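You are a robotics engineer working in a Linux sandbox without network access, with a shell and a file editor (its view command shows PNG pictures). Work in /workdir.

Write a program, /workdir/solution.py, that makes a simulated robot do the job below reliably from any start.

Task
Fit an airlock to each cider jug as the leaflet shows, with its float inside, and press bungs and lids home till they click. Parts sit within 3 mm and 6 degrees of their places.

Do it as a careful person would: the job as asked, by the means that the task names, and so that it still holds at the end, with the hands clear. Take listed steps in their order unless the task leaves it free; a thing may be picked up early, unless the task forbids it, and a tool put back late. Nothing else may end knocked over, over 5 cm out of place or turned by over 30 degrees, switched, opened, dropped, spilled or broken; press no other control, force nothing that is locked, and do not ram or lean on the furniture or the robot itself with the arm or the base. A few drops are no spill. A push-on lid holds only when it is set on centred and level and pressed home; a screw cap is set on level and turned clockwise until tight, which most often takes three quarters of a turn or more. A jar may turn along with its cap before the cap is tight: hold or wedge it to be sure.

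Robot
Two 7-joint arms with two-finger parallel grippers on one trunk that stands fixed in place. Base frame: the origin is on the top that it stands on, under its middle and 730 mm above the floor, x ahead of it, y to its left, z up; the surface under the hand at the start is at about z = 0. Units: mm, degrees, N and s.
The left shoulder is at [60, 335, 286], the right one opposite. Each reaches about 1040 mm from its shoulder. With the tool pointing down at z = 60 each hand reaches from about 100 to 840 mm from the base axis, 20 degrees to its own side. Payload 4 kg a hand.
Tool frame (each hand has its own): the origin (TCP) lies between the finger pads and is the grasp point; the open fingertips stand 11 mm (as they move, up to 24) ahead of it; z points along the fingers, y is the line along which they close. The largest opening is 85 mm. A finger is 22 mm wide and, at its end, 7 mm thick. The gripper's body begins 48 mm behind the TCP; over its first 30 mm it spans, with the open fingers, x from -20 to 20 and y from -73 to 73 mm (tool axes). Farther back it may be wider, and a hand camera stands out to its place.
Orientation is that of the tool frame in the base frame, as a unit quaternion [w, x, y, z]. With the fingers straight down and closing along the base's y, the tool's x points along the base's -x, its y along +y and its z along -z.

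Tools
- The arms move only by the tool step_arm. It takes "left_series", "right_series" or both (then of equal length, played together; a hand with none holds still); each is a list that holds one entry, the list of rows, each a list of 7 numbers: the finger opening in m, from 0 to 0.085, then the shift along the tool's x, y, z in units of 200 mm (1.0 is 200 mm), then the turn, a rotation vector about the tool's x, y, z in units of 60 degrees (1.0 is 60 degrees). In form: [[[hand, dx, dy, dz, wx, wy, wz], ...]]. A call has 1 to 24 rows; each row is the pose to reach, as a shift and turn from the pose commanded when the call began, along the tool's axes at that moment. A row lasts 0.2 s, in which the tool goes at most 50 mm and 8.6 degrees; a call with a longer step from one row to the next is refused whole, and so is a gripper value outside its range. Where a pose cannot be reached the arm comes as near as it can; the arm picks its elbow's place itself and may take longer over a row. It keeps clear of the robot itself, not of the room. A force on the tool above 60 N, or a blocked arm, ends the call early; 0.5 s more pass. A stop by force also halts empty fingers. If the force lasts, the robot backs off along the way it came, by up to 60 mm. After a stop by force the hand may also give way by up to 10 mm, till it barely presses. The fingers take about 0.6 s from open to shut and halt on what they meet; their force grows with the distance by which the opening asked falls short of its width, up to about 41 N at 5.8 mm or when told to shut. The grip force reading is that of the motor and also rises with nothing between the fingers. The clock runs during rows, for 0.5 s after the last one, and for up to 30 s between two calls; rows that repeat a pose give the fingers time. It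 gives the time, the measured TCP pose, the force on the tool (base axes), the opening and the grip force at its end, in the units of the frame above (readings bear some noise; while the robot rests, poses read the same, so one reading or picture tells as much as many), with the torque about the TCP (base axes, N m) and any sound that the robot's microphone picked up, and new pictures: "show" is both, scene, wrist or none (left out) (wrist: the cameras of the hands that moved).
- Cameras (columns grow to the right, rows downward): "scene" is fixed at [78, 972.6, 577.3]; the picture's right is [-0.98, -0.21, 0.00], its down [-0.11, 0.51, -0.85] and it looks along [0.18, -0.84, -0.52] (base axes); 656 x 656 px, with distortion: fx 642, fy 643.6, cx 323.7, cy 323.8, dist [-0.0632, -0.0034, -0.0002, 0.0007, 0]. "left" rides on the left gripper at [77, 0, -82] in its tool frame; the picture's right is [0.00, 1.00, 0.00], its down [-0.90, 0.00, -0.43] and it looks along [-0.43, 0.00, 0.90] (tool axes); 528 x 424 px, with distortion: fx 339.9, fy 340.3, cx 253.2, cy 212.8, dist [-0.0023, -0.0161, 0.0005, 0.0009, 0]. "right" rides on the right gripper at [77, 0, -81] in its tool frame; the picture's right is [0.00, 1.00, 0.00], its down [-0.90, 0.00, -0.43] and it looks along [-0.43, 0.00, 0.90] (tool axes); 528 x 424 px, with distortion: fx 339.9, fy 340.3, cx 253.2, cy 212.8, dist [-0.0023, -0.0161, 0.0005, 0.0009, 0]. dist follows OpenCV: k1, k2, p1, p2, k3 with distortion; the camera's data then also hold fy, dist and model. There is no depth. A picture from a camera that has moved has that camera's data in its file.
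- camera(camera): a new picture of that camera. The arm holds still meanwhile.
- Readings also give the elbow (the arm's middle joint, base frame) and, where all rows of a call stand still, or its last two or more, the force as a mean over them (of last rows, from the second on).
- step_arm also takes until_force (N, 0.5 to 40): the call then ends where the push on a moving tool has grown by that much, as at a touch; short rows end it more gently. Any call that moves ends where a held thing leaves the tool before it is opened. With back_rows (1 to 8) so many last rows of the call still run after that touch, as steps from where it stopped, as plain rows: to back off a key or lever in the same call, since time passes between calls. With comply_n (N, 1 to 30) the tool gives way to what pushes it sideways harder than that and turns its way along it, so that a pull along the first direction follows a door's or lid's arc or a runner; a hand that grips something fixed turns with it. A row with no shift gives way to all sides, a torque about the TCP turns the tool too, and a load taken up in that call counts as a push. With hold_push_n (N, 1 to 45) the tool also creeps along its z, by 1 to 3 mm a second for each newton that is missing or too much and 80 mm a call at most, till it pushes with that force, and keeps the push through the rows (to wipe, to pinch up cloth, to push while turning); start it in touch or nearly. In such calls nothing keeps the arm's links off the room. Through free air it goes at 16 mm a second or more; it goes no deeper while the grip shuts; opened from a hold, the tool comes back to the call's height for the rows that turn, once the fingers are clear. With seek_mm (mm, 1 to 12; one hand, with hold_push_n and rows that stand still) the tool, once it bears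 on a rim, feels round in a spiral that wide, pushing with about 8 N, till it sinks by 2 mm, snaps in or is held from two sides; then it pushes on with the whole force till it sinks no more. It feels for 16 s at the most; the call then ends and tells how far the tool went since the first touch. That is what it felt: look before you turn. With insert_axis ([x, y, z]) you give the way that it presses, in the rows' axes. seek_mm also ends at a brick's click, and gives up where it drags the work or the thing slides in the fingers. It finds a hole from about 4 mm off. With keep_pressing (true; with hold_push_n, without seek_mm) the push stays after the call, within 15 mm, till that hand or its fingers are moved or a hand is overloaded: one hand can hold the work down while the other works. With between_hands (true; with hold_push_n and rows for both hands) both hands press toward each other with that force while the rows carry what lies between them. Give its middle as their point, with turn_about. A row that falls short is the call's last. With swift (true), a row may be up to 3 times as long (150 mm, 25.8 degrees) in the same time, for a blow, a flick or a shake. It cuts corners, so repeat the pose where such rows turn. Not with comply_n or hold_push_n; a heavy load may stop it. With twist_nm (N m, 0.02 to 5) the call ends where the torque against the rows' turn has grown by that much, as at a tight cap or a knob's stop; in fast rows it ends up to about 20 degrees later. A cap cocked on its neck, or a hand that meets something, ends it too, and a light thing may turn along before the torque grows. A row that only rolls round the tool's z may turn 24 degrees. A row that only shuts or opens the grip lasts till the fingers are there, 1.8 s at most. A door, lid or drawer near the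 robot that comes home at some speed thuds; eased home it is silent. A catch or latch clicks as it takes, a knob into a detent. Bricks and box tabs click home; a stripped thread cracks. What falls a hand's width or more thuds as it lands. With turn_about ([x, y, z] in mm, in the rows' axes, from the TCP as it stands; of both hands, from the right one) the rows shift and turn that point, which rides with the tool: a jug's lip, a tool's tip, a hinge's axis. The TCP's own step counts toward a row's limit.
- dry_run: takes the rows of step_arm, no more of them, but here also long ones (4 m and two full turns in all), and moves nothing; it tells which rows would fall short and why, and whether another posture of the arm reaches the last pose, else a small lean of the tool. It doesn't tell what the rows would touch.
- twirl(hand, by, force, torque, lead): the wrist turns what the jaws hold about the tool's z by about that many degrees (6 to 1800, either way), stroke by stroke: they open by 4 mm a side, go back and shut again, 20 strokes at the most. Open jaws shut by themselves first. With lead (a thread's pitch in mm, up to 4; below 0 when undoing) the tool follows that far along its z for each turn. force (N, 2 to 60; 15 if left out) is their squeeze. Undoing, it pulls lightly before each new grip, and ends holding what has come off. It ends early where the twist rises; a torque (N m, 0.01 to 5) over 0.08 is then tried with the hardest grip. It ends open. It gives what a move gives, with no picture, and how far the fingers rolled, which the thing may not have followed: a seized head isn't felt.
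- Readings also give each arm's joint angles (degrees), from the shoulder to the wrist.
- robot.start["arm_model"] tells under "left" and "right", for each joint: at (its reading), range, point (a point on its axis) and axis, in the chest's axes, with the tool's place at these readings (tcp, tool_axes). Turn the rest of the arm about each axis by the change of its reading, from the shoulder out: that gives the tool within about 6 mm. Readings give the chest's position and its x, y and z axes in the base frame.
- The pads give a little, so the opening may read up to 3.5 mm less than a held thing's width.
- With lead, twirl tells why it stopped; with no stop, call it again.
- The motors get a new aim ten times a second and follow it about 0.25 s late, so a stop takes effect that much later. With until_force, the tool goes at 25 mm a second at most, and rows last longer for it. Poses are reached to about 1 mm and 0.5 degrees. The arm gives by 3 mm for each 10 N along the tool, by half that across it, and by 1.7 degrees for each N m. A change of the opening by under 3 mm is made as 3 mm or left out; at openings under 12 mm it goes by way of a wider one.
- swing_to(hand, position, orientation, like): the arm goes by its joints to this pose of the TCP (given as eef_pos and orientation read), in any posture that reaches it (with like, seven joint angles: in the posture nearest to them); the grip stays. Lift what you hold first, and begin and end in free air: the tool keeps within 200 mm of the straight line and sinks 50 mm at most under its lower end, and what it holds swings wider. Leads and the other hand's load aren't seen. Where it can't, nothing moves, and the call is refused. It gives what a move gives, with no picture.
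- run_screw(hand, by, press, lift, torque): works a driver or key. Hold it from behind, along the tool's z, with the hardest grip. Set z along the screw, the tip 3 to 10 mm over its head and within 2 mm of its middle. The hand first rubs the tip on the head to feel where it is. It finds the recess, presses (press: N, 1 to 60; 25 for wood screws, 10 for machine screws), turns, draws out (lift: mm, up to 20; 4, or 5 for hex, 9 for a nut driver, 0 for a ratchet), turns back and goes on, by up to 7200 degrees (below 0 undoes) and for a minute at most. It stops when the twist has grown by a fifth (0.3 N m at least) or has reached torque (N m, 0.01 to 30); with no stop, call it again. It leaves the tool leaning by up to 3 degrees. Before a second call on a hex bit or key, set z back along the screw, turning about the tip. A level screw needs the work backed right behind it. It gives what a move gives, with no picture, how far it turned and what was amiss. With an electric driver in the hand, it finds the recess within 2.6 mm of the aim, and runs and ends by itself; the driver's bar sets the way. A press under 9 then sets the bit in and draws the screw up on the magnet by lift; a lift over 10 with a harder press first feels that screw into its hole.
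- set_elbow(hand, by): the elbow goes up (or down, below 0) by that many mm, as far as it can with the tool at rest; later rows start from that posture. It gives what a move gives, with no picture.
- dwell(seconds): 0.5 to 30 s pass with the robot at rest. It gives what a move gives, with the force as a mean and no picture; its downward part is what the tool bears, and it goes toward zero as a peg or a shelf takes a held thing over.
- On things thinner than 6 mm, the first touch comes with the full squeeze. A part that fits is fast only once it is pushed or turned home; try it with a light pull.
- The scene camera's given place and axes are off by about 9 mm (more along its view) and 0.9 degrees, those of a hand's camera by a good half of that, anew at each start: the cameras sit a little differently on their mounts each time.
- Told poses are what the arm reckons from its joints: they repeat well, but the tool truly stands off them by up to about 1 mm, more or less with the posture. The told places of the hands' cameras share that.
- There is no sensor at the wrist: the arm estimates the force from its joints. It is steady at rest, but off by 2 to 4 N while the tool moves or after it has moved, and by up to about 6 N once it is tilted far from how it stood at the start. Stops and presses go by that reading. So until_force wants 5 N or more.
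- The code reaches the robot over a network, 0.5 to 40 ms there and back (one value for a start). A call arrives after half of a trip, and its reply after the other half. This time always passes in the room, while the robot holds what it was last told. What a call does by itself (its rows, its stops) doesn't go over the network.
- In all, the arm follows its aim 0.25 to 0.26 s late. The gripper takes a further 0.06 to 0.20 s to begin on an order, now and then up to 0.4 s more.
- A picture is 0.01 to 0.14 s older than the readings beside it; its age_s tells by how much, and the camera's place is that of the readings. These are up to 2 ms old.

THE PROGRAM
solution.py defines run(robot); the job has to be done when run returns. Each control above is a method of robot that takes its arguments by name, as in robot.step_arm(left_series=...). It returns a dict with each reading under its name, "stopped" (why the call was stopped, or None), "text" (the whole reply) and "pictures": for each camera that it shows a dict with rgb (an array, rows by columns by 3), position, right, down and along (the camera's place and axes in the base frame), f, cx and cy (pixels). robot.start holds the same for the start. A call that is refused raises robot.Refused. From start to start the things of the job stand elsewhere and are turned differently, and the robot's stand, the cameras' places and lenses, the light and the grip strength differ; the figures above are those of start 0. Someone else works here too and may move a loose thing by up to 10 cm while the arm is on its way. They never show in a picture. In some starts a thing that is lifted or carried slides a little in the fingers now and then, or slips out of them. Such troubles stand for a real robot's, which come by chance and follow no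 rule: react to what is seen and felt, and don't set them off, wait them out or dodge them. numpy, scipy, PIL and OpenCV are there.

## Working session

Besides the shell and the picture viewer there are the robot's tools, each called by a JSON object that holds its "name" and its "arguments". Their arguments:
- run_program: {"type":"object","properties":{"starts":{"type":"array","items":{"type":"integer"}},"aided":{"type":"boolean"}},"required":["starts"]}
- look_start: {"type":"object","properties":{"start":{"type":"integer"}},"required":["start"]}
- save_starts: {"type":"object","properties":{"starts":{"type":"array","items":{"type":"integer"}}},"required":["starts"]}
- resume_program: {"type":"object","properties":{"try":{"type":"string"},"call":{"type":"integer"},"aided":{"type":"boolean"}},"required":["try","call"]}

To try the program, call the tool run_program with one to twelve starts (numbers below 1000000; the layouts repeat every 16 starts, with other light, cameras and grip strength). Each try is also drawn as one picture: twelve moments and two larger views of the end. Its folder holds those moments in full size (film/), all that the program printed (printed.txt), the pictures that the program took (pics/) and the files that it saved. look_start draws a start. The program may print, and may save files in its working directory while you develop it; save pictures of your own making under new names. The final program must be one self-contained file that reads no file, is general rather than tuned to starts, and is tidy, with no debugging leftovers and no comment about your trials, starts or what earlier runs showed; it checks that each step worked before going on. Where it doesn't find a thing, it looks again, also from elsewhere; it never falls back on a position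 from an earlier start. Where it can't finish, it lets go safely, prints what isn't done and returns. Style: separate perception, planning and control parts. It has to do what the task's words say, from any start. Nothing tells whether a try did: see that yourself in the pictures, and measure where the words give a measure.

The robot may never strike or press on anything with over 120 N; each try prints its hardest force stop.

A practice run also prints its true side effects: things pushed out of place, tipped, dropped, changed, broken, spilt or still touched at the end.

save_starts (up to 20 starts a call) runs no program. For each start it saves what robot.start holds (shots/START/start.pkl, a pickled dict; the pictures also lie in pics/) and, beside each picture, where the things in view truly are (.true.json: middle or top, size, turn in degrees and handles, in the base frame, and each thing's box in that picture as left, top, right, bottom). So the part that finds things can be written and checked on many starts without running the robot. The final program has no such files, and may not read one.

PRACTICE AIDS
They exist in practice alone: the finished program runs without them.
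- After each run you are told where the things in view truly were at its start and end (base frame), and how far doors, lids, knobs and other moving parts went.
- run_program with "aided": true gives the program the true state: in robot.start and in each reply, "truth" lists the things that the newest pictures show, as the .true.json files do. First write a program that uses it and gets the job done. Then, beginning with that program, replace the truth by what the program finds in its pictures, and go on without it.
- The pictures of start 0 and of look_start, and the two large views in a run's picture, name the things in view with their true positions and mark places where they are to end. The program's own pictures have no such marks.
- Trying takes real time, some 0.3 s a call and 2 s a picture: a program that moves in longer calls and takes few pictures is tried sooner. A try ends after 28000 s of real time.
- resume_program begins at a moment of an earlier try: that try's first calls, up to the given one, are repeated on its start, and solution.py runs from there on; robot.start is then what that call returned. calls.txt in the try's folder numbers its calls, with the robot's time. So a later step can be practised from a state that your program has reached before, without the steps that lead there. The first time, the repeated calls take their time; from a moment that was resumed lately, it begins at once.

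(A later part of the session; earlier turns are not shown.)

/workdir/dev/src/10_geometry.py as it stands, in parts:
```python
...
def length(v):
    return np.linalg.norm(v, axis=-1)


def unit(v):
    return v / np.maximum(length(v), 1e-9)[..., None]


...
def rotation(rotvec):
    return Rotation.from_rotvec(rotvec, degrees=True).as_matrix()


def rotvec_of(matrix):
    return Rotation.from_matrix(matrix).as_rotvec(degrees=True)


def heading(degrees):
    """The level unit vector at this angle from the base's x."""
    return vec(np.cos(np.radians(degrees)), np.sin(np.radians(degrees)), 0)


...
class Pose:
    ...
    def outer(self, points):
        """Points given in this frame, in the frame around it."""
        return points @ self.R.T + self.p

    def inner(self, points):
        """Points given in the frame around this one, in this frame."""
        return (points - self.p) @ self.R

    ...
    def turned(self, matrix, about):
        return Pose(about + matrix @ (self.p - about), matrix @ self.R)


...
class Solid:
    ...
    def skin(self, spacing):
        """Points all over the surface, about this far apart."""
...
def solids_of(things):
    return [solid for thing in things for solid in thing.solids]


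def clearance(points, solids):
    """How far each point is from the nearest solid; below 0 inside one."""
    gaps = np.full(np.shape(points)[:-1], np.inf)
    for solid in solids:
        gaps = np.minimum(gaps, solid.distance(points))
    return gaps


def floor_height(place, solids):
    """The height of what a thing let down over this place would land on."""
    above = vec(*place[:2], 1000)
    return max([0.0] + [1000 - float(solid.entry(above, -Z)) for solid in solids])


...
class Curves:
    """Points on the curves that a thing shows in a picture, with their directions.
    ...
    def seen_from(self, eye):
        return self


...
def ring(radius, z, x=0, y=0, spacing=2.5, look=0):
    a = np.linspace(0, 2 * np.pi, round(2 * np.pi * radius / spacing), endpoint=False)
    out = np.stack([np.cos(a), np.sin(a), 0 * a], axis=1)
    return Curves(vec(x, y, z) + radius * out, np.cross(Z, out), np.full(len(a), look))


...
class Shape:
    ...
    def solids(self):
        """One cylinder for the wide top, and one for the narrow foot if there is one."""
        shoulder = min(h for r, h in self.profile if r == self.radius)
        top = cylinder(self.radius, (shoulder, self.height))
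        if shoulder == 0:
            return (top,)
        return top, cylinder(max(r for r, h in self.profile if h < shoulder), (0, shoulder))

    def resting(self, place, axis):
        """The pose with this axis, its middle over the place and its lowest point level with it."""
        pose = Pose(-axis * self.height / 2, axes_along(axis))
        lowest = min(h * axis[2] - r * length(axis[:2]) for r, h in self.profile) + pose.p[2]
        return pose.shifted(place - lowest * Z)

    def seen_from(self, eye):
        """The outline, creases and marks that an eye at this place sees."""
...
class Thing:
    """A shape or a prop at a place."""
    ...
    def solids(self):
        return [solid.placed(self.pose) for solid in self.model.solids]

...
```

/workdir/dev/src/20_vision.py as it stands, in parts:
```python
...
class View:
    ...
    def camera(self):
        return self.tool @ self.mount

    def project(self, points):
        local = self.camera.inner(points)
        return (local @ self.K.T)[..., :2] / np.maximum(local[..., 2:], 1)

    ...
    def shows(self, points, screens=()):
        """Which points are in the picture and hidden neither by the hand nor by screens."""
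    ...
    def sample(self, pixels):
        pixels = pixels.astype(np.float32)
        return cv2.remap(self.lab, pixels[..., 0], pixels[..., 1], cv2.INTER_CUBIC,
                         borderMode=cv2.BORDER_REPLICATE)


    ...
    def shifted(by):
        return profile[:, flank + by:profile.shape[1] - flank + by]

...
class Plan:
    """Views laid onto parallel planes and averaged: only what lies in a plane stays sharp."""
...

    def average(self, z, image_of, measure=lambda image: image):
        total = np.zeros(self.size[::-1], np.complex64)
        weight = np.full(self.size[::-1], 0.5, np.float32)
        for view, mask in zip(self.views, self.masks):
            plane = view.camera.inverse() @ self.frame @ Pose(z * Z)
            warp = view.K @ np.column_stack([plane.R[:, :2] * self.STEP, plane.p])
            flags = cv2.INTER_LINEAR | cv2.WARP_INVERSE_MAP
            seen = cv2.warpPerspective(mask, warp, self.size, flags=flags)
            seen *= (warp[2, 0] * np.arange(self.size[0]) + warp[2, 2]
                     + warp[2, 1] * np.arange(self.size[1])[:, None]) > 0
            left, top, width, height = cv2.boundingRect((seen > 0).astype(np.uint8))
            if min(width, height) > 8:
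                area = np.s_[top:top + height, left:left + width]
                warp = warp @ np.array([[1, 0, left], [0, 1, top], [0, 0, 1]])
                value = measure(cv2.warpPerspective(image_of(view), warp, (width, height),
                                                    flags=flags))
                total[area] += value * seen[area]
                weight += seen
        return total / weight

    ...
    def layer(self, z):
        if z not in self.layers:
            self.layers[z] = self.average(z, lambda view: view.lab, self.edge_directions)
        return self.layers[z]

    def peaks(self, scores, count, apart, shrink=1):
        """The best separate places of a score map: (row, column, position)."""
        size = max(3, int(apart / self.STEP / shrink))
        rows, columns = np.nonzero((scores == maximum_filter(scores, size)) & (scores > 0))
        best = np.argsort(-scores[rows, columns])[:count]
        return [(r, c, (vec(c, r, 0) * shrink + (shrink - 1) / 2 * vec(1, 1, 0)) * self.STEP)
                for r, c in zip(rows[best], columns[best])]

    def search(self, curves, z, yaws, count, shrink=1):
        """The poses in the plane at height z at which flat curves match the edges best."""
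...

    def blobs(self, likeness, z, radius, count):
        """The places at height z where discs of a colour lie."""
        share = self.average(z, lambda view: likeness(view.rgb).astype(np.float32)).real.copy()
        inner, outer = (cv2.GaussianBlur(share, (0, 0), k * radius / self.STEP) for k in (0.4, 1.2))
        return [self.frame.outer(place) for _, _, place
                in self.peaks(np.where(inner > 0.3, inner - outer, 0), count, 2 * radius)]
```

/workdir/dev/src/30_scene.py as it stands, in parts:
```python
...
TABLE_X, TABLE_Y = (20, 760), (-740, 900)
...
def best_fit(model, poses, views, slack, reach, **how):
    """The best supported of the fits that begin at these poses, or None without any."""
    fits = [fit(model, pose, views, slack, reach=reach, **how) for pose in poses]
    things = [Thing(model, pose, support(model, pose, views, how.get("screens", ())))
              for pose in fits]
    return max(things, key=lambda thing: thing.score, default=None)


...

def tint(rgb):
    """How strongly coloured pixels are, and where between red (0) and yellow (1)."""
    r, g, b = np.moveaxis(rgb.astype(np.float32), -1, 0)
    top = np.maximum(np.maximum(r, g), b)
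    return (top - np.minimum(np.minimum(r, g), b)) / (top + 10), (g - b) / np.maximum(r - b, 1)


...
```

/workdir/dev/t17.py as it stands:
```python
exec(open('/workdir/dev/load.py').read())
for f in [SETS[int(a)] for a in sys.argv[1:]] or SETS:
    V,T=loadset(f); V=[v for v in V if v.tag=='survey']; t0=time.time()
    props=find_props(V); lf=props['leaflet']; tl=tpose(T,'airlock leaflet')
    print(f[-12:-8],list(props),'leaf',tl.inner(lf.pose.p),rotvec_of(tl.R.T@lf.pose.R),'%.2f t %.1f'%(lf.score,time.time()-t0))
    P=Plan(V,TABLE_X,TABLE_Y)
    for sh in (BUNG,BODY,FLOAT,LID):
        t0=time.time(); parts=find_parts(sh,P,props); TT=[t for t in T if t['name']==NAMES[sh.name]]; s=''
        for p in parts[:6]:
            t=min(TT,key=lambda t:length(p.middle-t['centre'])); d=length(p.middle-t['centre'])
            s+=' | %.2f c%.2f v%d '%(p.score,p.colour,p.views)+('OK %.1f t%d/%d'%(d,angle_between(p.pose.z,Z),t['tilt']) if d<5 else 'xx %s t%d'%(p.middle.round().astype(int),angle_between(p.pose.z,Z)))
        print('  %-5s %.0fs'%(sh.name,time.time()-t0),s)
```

View /workdir/dev/m0.png

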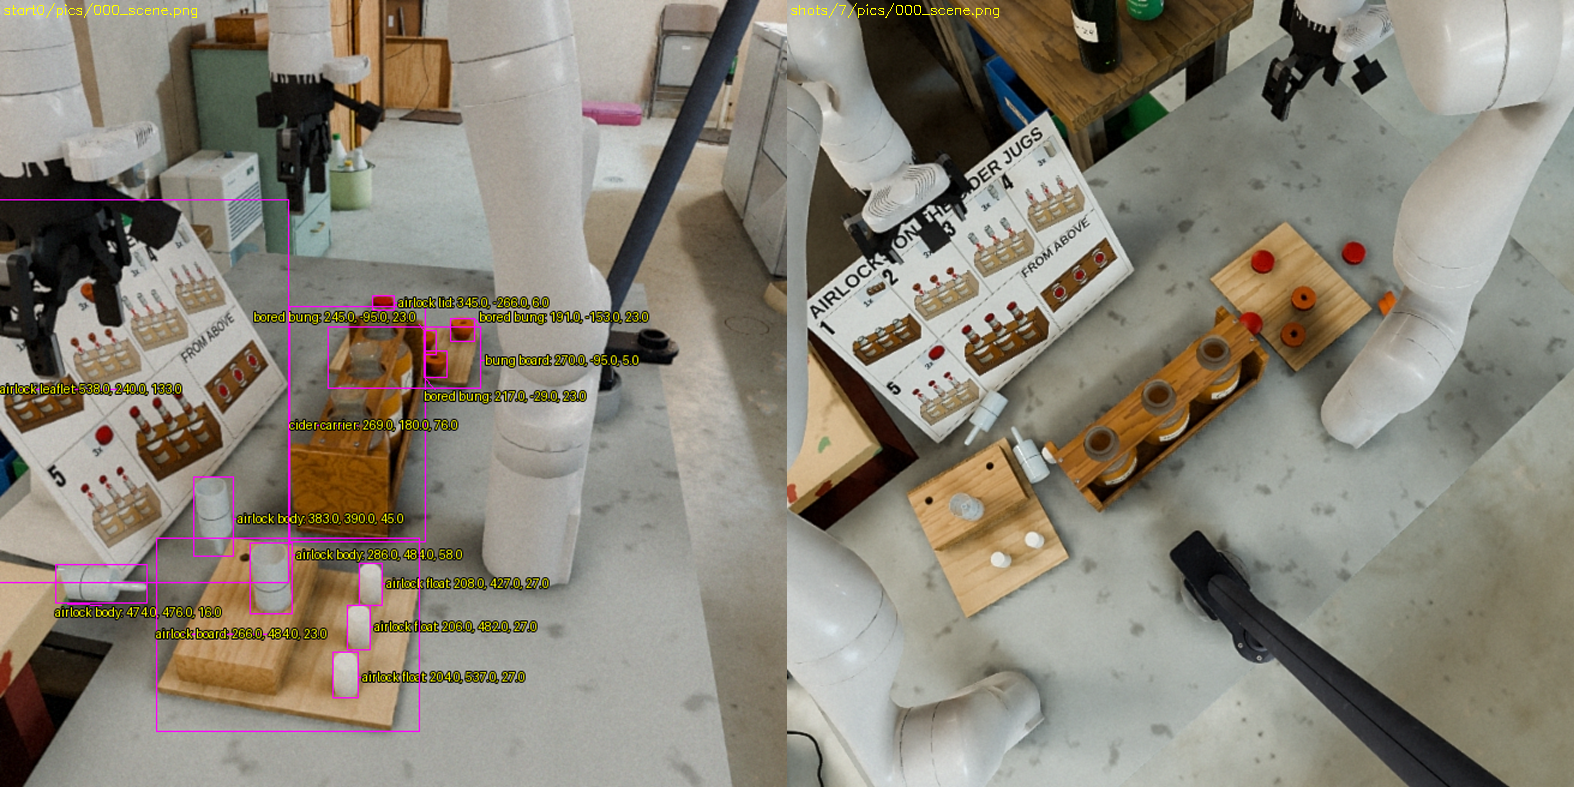

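View /workdir/runs/009_start10/film.png

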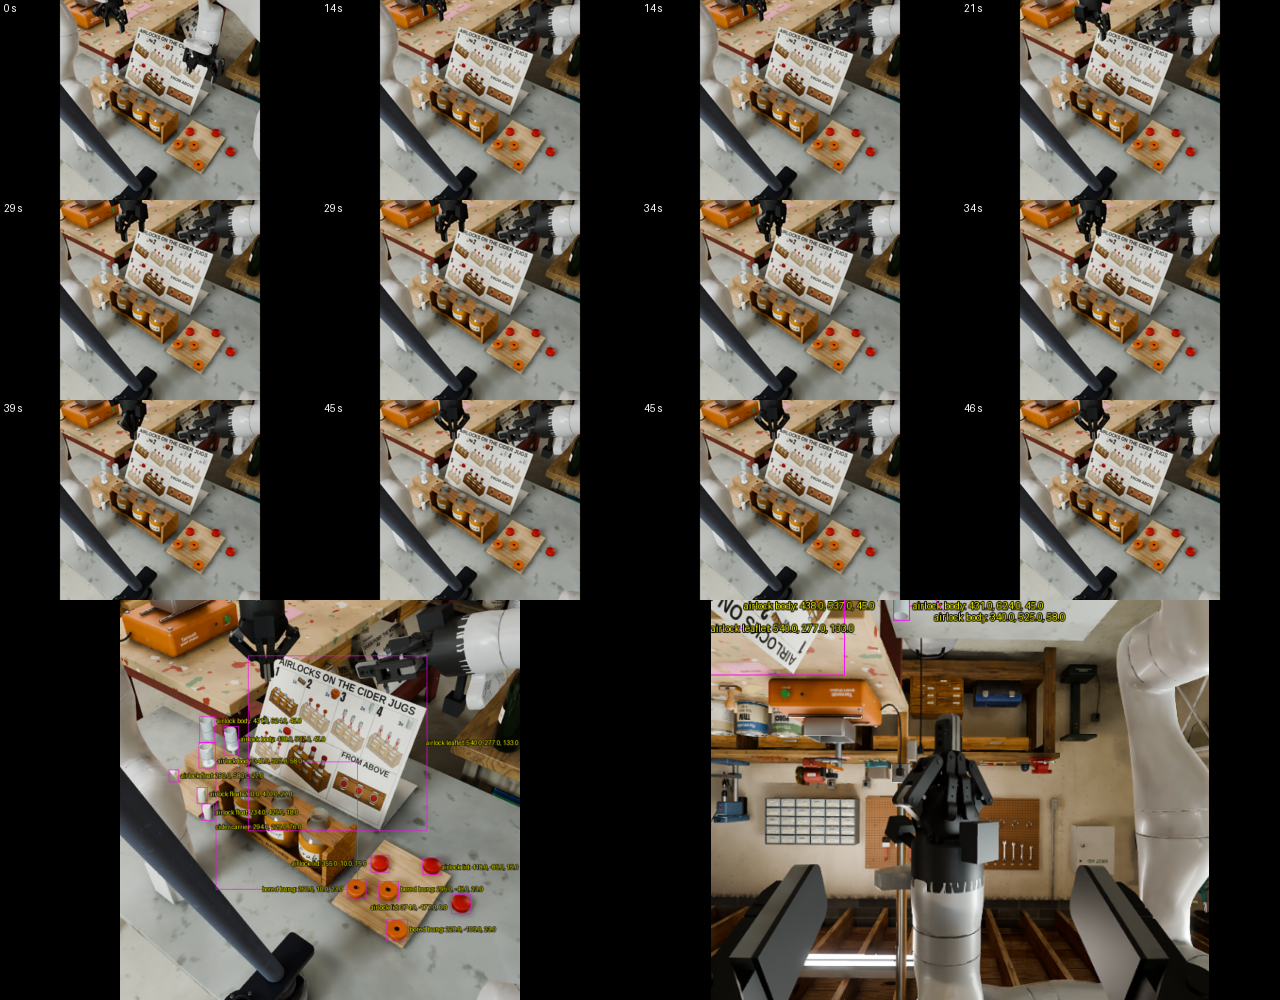

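```bash
cd /workdir; python - <<'E'
s=open('dev/src/20_vision.py').read()
s=s.replace('''    def peaks(self, scores, count, apart, shrink=1):''','''    def peaks(self, scores, count, apart, shrink=1):''')
s=s.replace("likeness(view.rgb).astype","likeness(view.lab).astype")
s=s.replace('''    def average(self, z, image_of, measure=lambda image: image):
''','''    def average(self, z, measure):
        """The mean over the views of a measure of their colours, in the plane at height z."""
''').replace('''                value = measure(cv2.warpPerspective(image_of(view), warp, (width, height),
                                                    flags=flags))
                total[area] += value * seen[area]''','''                lab = cv2.warpPerspective(view.lab, warp, (width, height), flags=flags)
                total[area] += measure(lab) * seen[area]''').replace("self.average(z, lambda view: view.lab, self.edge_directions)","self.average(z, self.edge_directions)")
i=s.index('    def blobs(')
s=s[:i]+'''    def blobs(self, has_colour, z, radius):
        """The places at height z where patches of a colour lie."""
        share = self.average(z, has_colour).real.copy()
        share = cv2.GaussianBlur(share, (0, 0), 0.5 * radius / self.STEP)
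        return [self.frame.outer(place)
                for _, _, place in self.peaks(share - 0.3, 60, 1.5 * radius)]


'''
open('dev/src/20_vision.py','w').write(s)
s=open('dev/src/30_scene.py').read()
i=s.index('def tint(')
s=s[:i]+'''def chroma(lab):
    return np.hypot(lab[..., 1], lab[..., 2])


def hue(lab):
    return np.degrees(np.arctan2(lab[..., 2], lab[..., 1]))


def is_red(lab):
    return (chroma(lab) > 38) & (hue(lab) > 20) & (hue(lab) < 47)


def is_orange(lab):
    return (chroma(lab) > 42) & (hue(lab) > 46) & (hue(lab) < 72)


def is_pale(lab):
    return (chroma(lab) < 19) & (lab[..., 0] > 25)


COLOURS = {BUNG: is_orange, BODY: is_pale, FLOAT: is_pale, LID: is_red}
LEAST_SUPPORT = {BUNG: 0.42, BODY: 0.22, FLOAT: 0.3, LID: 0.42}


def colour_share(part, views, screens=()):
    """The share of the part's face that has its colour in the views."""
    core = part.solids[0]
    points = replace(core, half=0.6 * core.half).skin(6)
    hits = [np.zeros(10)]
    for view in views:
        seen = view.shows(points, screens)
        if seen.any():
            hits.append(COLOURS[part.model](view.sample(view.project(points[None, seen]))[0]))
    return float(np.concatenate(hits).mean())


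def overlaps(part, solids):
    return clearance(np.vstack([solid.skin(5) for solid in part.solids]), solids).min() < -3.5


def leaning(tilt, yaw):
    return np.cos(np.radians(tilt)) * Z + np.sin(np.radians(tilt)) * heading(yaw)


def guesses(shape, plan, solids):
    """Rough poses that are worth a fit, in groups: one group for each spot of the plan."""
    groups = []
    if shape in (BUNG, LID):
        tilts = {BUNG: ((63, 20), (90, 20)), LID: ((25, 60), (155, 90), (90, 20))}[shape]
        axes = [Z, -Z] + [leaning(tilt, yaw) for tilt, step in tilts for yaw in range(0, 360, step)]
        for place in plan.blobs(COLOURS[shape], shape.height / 2 + 8, shape.radius):
            place[2] = floor_height(place, solids)
            if place[2] < RACK_Z + 5 and clearance(place + 25 * Z, solids) > 5:
                groups.append([shape.resting(place, axis) for axis in axes])
        return groups[:8]
    top = ring(shape.radius - 0.5, 0, spacing=1.5)
    stands = [(0, Z), (BOARD_Z, Z)]
    if shape is BODY:
        stands += [(RACKED_BODY_Z, Z), (0, -Z), (BOARD_Z, -Z)]
    for floor, axis in stands:
        level = floor + 2 * shape.solids[0].half[2] if axis[2] < 0 else floor + shape.height
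        groups += [[shape.resting(pose.p + floor * Z, axis)]
                   for pose in plan.search(top, level - 0.5, [0], 6 if axis[2] > 0 else 2)]
    lying = shape.resting(np.zeros(3), X)
    outline = shape.seen_from(lying.inner(2000 * Z))
    outline = Curves(lying.outer(outline.points), outline.tangents @ lying.R.T, outline.look)
    yaws = np.arange(0, 360 if shape is BODY else 180, 7.5)
    for floor in (0, BOARD_Z):
        groups += [[pose.shifted(floor * Z) @ lying]
                   for pose in plan.search(outline, floor + shape.radius, yaws, 10)]
    return [group for group in groups if not overlaps(Thing(shape, group[0]), solids)]


def nearest_views(point, views, screens, count):
    showing = [view for view in views if view.shows(point, screens)]
    return sorted(showing, key=lambda view: length(view.camera.p - point))[:count]


def settle(shape, poses, views, screens):
    """Fit a part to the views from the likeliest of these poses; None if it isn't there."""
    views = nearest_views(poses[0].outer(shape.middle), views, screens, 5)
    if len(views) < 2 or colour_share(Thing(shape, poses[0]), views, screens) < 0.3:
        return None
    how = dict(pivot=shape.middle, screens=screens)
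    if len(poses) > 3:
        rough = [best_fit(shape, [pose], views[:2], (3, 3, 1, 3, 3, 6), 3, **how) for pose in poses]
        poses = [thing.pose for thing in sorted(rough, key=lambda thing: -thing.score)[:3]]
    part = best_fit(shape, poses, views, (3, 3, 2, 2, 2, 5), 3, **how)
    if part.score < LEAST_SUPPORT[shape] or colour_share(part, views, screens) < 0.5:
        return None
    return part


def closed_top(part, views, screens):
    """Above 0 if a float's top is its closed end, below 0 if not; near 0 if the views can't tell.

    The hollow end is much darker than the wall beside it.
    """
    votes = []
    for sign, centre in ((1, part.pose.outer(FLOAT.height * Z)), (-1, part.pose.p)):
        for view in views:
            sight = unit(view.camera.p - centre)
            facing = sign * part.pose.z @ sight
            face = centre + 4 * unit(sight - part.pose.z * (sight @ part.pose.z))
            if facing > 0.25 and view.shows(face, screens):
                wall = np.vstack([part.middle, part.pose.outer(ring(9.8, 0).points) + centre - part.pose.p])
                lightness = view.sample(view.project(np.vstack([face, wall]))[None])[0, :, 0]
                ratio = lightness[0] / np.percentile(lightness[1:], 90)
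                votes.append(sign * facing * np.clip((ratio - 0.6) / 0.2, -1, 1))
    return float(np.sum(votes))


def upside_down(part):
    return Thing(part.model, part.pose.turned(rotation(180 * part.pose.R[:, 0]), part.middle),
                 part.score)


def find_parts(shape, plan, others):
    """The loose parts of this shape that the plan shows among other things, best seen first."""
    screens = solids_of(others)
    fits = [settle(shape, poses, plan.views, screens) for poses in guesses(shape, plan, screens)]
    parts = []
    for part in sorted(filter(None, fits), key=lambda part: -part.score):
        if not overlaps(part, screens + solids_of(parts)):
            if shape is FLOAT and closed_top(part, plan.views, screens) < 0:
                part = upside_down(part)
            parts.append(part)
    return parts


'''
open('dev/src/30_scene.py','w').write(s)
s=open('dev/t17.py').read()
s=s.replace("parts=find_parts(sh,P,props);","parts=find_parts(sh,P,known); known+=parts[:3];").replace("    P=Plan(V,TABLE_X,TABLE_Y)","    P=Plan(V,TABLE_X,TABLE_Y); known=list(props.values())")
s=s.replace("s+=' | %.2f c%.2f v%d '%(p.score,p.colour,p.views)","s+=' | %.2f '%p.score+('e%.1f '%closed_top(p,V,solids_of(props.values())) if sh is FLOAT else '')")
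s=s.replace("print(f[-12:-8],list(props),'leaf',tl.inner(lf.pose.p),rotvec_of(tl.R.T@lf.pose.R),'%.2f t %.1f'%(lf.score,time.time()-t0))","print(f[-12:-8],len(props))")
s+='''    pickle.dump([(t.model.name,t.pose.p,t.pose.R,t.score) for t in known],open(f.replace('log.pkl','things.pkl'),'wb'))
'''
open('dev/t17.py','w').write(s)
E
export OMP_NUM_THREADS=1 OPENBLAS_NUM_THREADS=1; (python dev/t17.py 0 1 2 3 4 5 6 > dev/o1.txt &  python dev/t17.py 7 8 9 10 11 12 > dev/o2.txt; wait) 2>&1 | tail; cat dev/o1.txt dev/o2.txt
```

```text
rt16 5
  bung  5s  | 0.74 OK 0.9 t1/0 | 0.73 OK 1.0 t2/0 | 0.71 OK 0.9 t2/0
  body  6s  | 0.74 OK 1.7 t90/90 | 0.73 OK 1.5 t90/90 | 0.61 OK 2.5 t0/0 | 0.61 OK 2.2 t0/0 | 0.48 xx [506 481  15] t90
  float 3s  | 0.52 e6.7 OK 2.3 t0/0 | 0.50 e4.3 OK 2.1 t0/0 | 0.47 e6.6 OK 4.6 t0/0 | 0.47 e5.8 OK 2.4 t0/0 | 0.46 e5.8 OK 4.0 t0/0 | 0.46 e4.2 OK 4.8 t1/0
  lid   4s  | 0.87 OK 0.9 t1/0 | 0.79 OK 0.6 t0/0 | 0.74 OK 0.6 t0/0
rt17 5
  bung  4s  | 0.82 OK 0.9 t0/0 | 0.78 OK 0.4 t0/0 | 0.78 OK 0.8 t2/0
  body  5s  | 0.71 OK 0.9 t0/0 | 0.70 OK 0.9 t0/0 | 0.67 OK 1.7 t90/90 | 0.67 OK 1.5 t90/90 | 0.43 xx [553 543  16] t92 | 0.40 OK 1.6 t89/90
  float 3s  | 0.59 e5.9 OK 0.9 t0/0 | 0.58 e6.1 OK 0.9 t0/0 | 0.58 e3.6 OK 1.4 t0/0
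  lid   4s  | 0.84 OK 0.9 t2/0 | 0.84 OK 0.9 t1/0 | 0.83 OK 0.7 t1/0
rt18 5
  bung  5s  | 0.78 OK 0.8 t0/0 | 0.75 OK 0.4 t1/0 | 0.69 OK 0.8 t61/63
  body  5s  | 0.67 OK 0.3 t0/0 | 0.66 OK 0.3 t0/0 | 0.65 OK 0.4 t0/0 | 0.65 OK 0.4 t0/0
  float 3s  | 0.71 e3.6 OK 1.2 t0/0 | 0.67 e3.8 OK 1.2 t0/0 | 0.63 e6.8 OK 0.8 t0/0
  lid   4s  | 0.84 OK 0.7 t1/0 | 0.82 OK 0.9 t1/0 | 0.76 OK 1.1 t25/24
rt19 5
  bung  5s  | 0.74 OK 0.6 t0/0 | 0.74 OK 0.6 t1/0 | 0.69 OK 0.8 t65/63
  body  5s  | 0.74 OK 0.8 t90/91 | 0.74 OK 1.0 t91/91 | 0.51 xx [540 559  18] t92 | 0.51 xx [540 559  17] t91 | 0.29 OK 0.7 t0/0
  float 3s  | 0.73 e0.2 OK 0.7 t89/90 | 0.71 e0.2 OK 0.8 t89/90 | 0.61 e3.6 OK 0.5 t0/0 | 0.57 e5.2 OK 0.8 t0/0
  lid   4s  | 0.81 OK 0.7 t1/0 | 0.76 OK 1.0 t1/0 | 0.76 OK 1.0 t1/0
rt20 5
  bung  5s  | 0.76 OK 1.2 t0/0 | 0.75 OK 1.4 t1/0 | 0.74 OK 1.0 t1/0
  body  5s  | 0.50 OK 1.1 t0/0
  float 3s  | 0.77 e6.4 OK 1.9 t0/0 | 0.63 e6.6 OK 1.2 t0/0 | 0.58 e2.6 OK 1.2 t0/0 | 0.57 e6.6 OK 3.2 t0/0
  lid   4s  | 0.79 OK 1.3 t1/0 | 0.79 OK 1.3 t0/0 | 0.74 OK 1.3 t24/20
rt21 5
  bung  5s  | 0.79 OK 0.9 t0/0 | 0.79 OK 0.6 t1/0 | 0.77 OK 1.0 t1/0
  body  6s  | 0.70 OK 0.7 t0/0 | 0.70 OK 0.9 t0/0 | 0.54 OK 0.6 t0/0
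  float 3s  | 0.73 e4.3 OK 0.8 t0/0 | 0.64 e3.1 OK 0.9 t0/0 | 0.60 e1.7 OK 0.9 t0/0
  lid   4s  | 0.86 OK 0.9 t1/0 | 0.84 OK 0.6 t1/0 | 0.74 OK 0.8 t24/25
rt22 5
  bung  5s  | 0.77 OK 1.2 t2/0 | 0.72 OK 1.2 t2/0 | 0.69 OK 1.4 t64/63
  body  5s  | 0.72 OK 1.8 t90/90 | 0.71 OK 2.0 t90/90 | 0.70 OK 1.2 t0/0 | 0.69 OK 1.2 t0/0 | 0.51 xx [379 312  18] t92 | 0.51 xx [379 312  17] t90
  float 3s  | 0.77 e6.4 OK 1.5 t0/0 | 0.75 e6.4 OK 1.4 t0/0 | 0.57 e5.9 OK 2.1 t0/0 | 0.55 e5.9 OK 3.3 t0/0 | 0.53 e3.6 OK 1.4 t0/0
  lid   4s  | 0.82 OK 1.9 t0/0 | 0.80 OK 1.9 t0/0 | 0.80 OK 1.8 t0/0
rt23 5
  bung  4s  | 0.76 OK 0.3 t1/0 | 0.72 OK 0.5 t1/0 | 0.63 OK 1.0 t64/62
  body  6s  | 0.79 OK 1.2 t90/90 | 0.79 OK 1.1 t90/90 | 0.71 OK 0.5 t90/90 | 0.71 OK 0.7 t90/90 | 0.50 xx [299  99  16] t89 | 0.50 xx [427  86  17] t91
  float 3s  | 0.84 e6.4 OK 0.9 t0/0 | 0.83 e6.4 OK 1.3 t1/0 | 0.62 e5.3 OK 0.3 t0/0 | 0.60 e6.1 OK 1.0 t0/0
  lid   4s  | 0.85 OK 0.5 t1/0 | 0.82 OK 0.7 t26/27 | 0.75 OK 0.7 t2/0
rt25 5
  bung  4s  | 0.73 OK 1.3 t1/0 | 0.71 OK 1.3 t1/0 | 0.70 OK 1.2 t1/0
  body  5s  | 0.80 OK 0.9 t90/90 | 0.77 OK 1.0 t90/90 | 0.57 xx [498 523  15] t89 | 0.57 OK 0.8 t89/90 | 0.57 OK 0.4 t89/90 | 0.57 xx [498 523  16] t90
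  float 3s  | 0.73 e7.3 OK 1.0 t0/0 | 0.71 e5.6 OK 1.0 t0/0 | 0.69 e5.6 OK 2.5 t0/0 | 0.67 e3.6 OK 1.9 t0/0 | 0.39 e1.2 xx [436 378  17] t88
  lid   4s  | 0.79 OK 0.6 t1/0 | 0.78 OK 1.4 t0/0 | 0.76 OK 1.6 t1/0
rt28 5
  bung  4s  | 0.71 OK 1.3 t1/0 | 0.71 OK 1.1 t1/0 | 0.70 OK 1.5 t3/0
  body  5s 
  float 3s  | 0.66 e0.2 OK 1.6 t90/90 | 0.65 e0.2 OK 2.7 t90/90 | 0.49 e6.0 OK 0.6 t0/0 | 0.46 e6.1 OK 1.1 t0/0
  lid   4s  | 0.83 OK 0.8 t0/0 | 0.81 OK 0.7 t0/0 | 0.79 OK 0.8 t0/0
rt29 5
  bung  5s  | 0.75 OK 0.6 t2/0 | 0.75 OK 0.6 t1/0 | 0.73 OK 0.8 t2/0
  body  5s  | 0.64 OK 0.6 t0/0 | 0.63 OK 0.9 t0/0 | 0.24 xx [342  -5  12] t91
  float 3s  | 0.84 e5.4 OK 0.9 t0/0 | 0.81 e5.4 OK 2.8 t0/0 | 0.72 e0.6 OK 0.2 t89/90 | 0.71 e0.6 OK 0.8 t89/90 | 0.43 e3.1 OK 1.3 t1/0
  lid   4s  | 0.82 OK 0.4 t0/0 | 0.77 OK 0.3 t0/0 | 0.76 OK 0.6 t1/0
rt30 5
  bung  5s  | 0.76 OK 1.7 t1/0 | 0.66 OK 1.4 t63/62 | 0.65 OK 2.5 t66/63
  body  5s  | 0.62 OK 1.2 t0/0 | 0.61 OK 1.0 t0/0 | 0.60 OK 1.0 t0/0
  float 3s  | 0.71 e0.2 OK 1.4 t88/90 | 0.69 e0.2 OK 1.5 t88/90 | 0.69 e6.4 OK 1.1 t0/0 | 0.53 e5.2 OK 1.8 t0/0 | 0.49 e5.2 OK 4.8 t0/0
  lid   4s  | 0.78 OK 1.5 t1/0 | 0.77 OK 1.7 t1/0 | 0.72 OK 1.5 t1/0
rt31 5
  bung  5s  | 0.70 OK 0.4 t1/0 | 0.70 OK 0.7 t0/0 | 0.65 OK 1.7 t66/63
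  body  5s  | 0.81 OK 1.3 t90/91 | 0.81 OK 1.5 t90/91 | 0.58 xx [468 577  16] t90
  float 3s  | 0.75 e4.6 OK 1.1 t0/0 | 0.73 e4.6 OK 1.8 t0/0 | 0.55 e5.0 OK 1.1 t0/0 | 0.51 e2.6 OK 1.0 t0/0
  lid   4s  | 0.77 OK 0.3 t1/0 | 0.77 OK 0.9 t1/0 | 0.73 OK 1.3 t1/0
```

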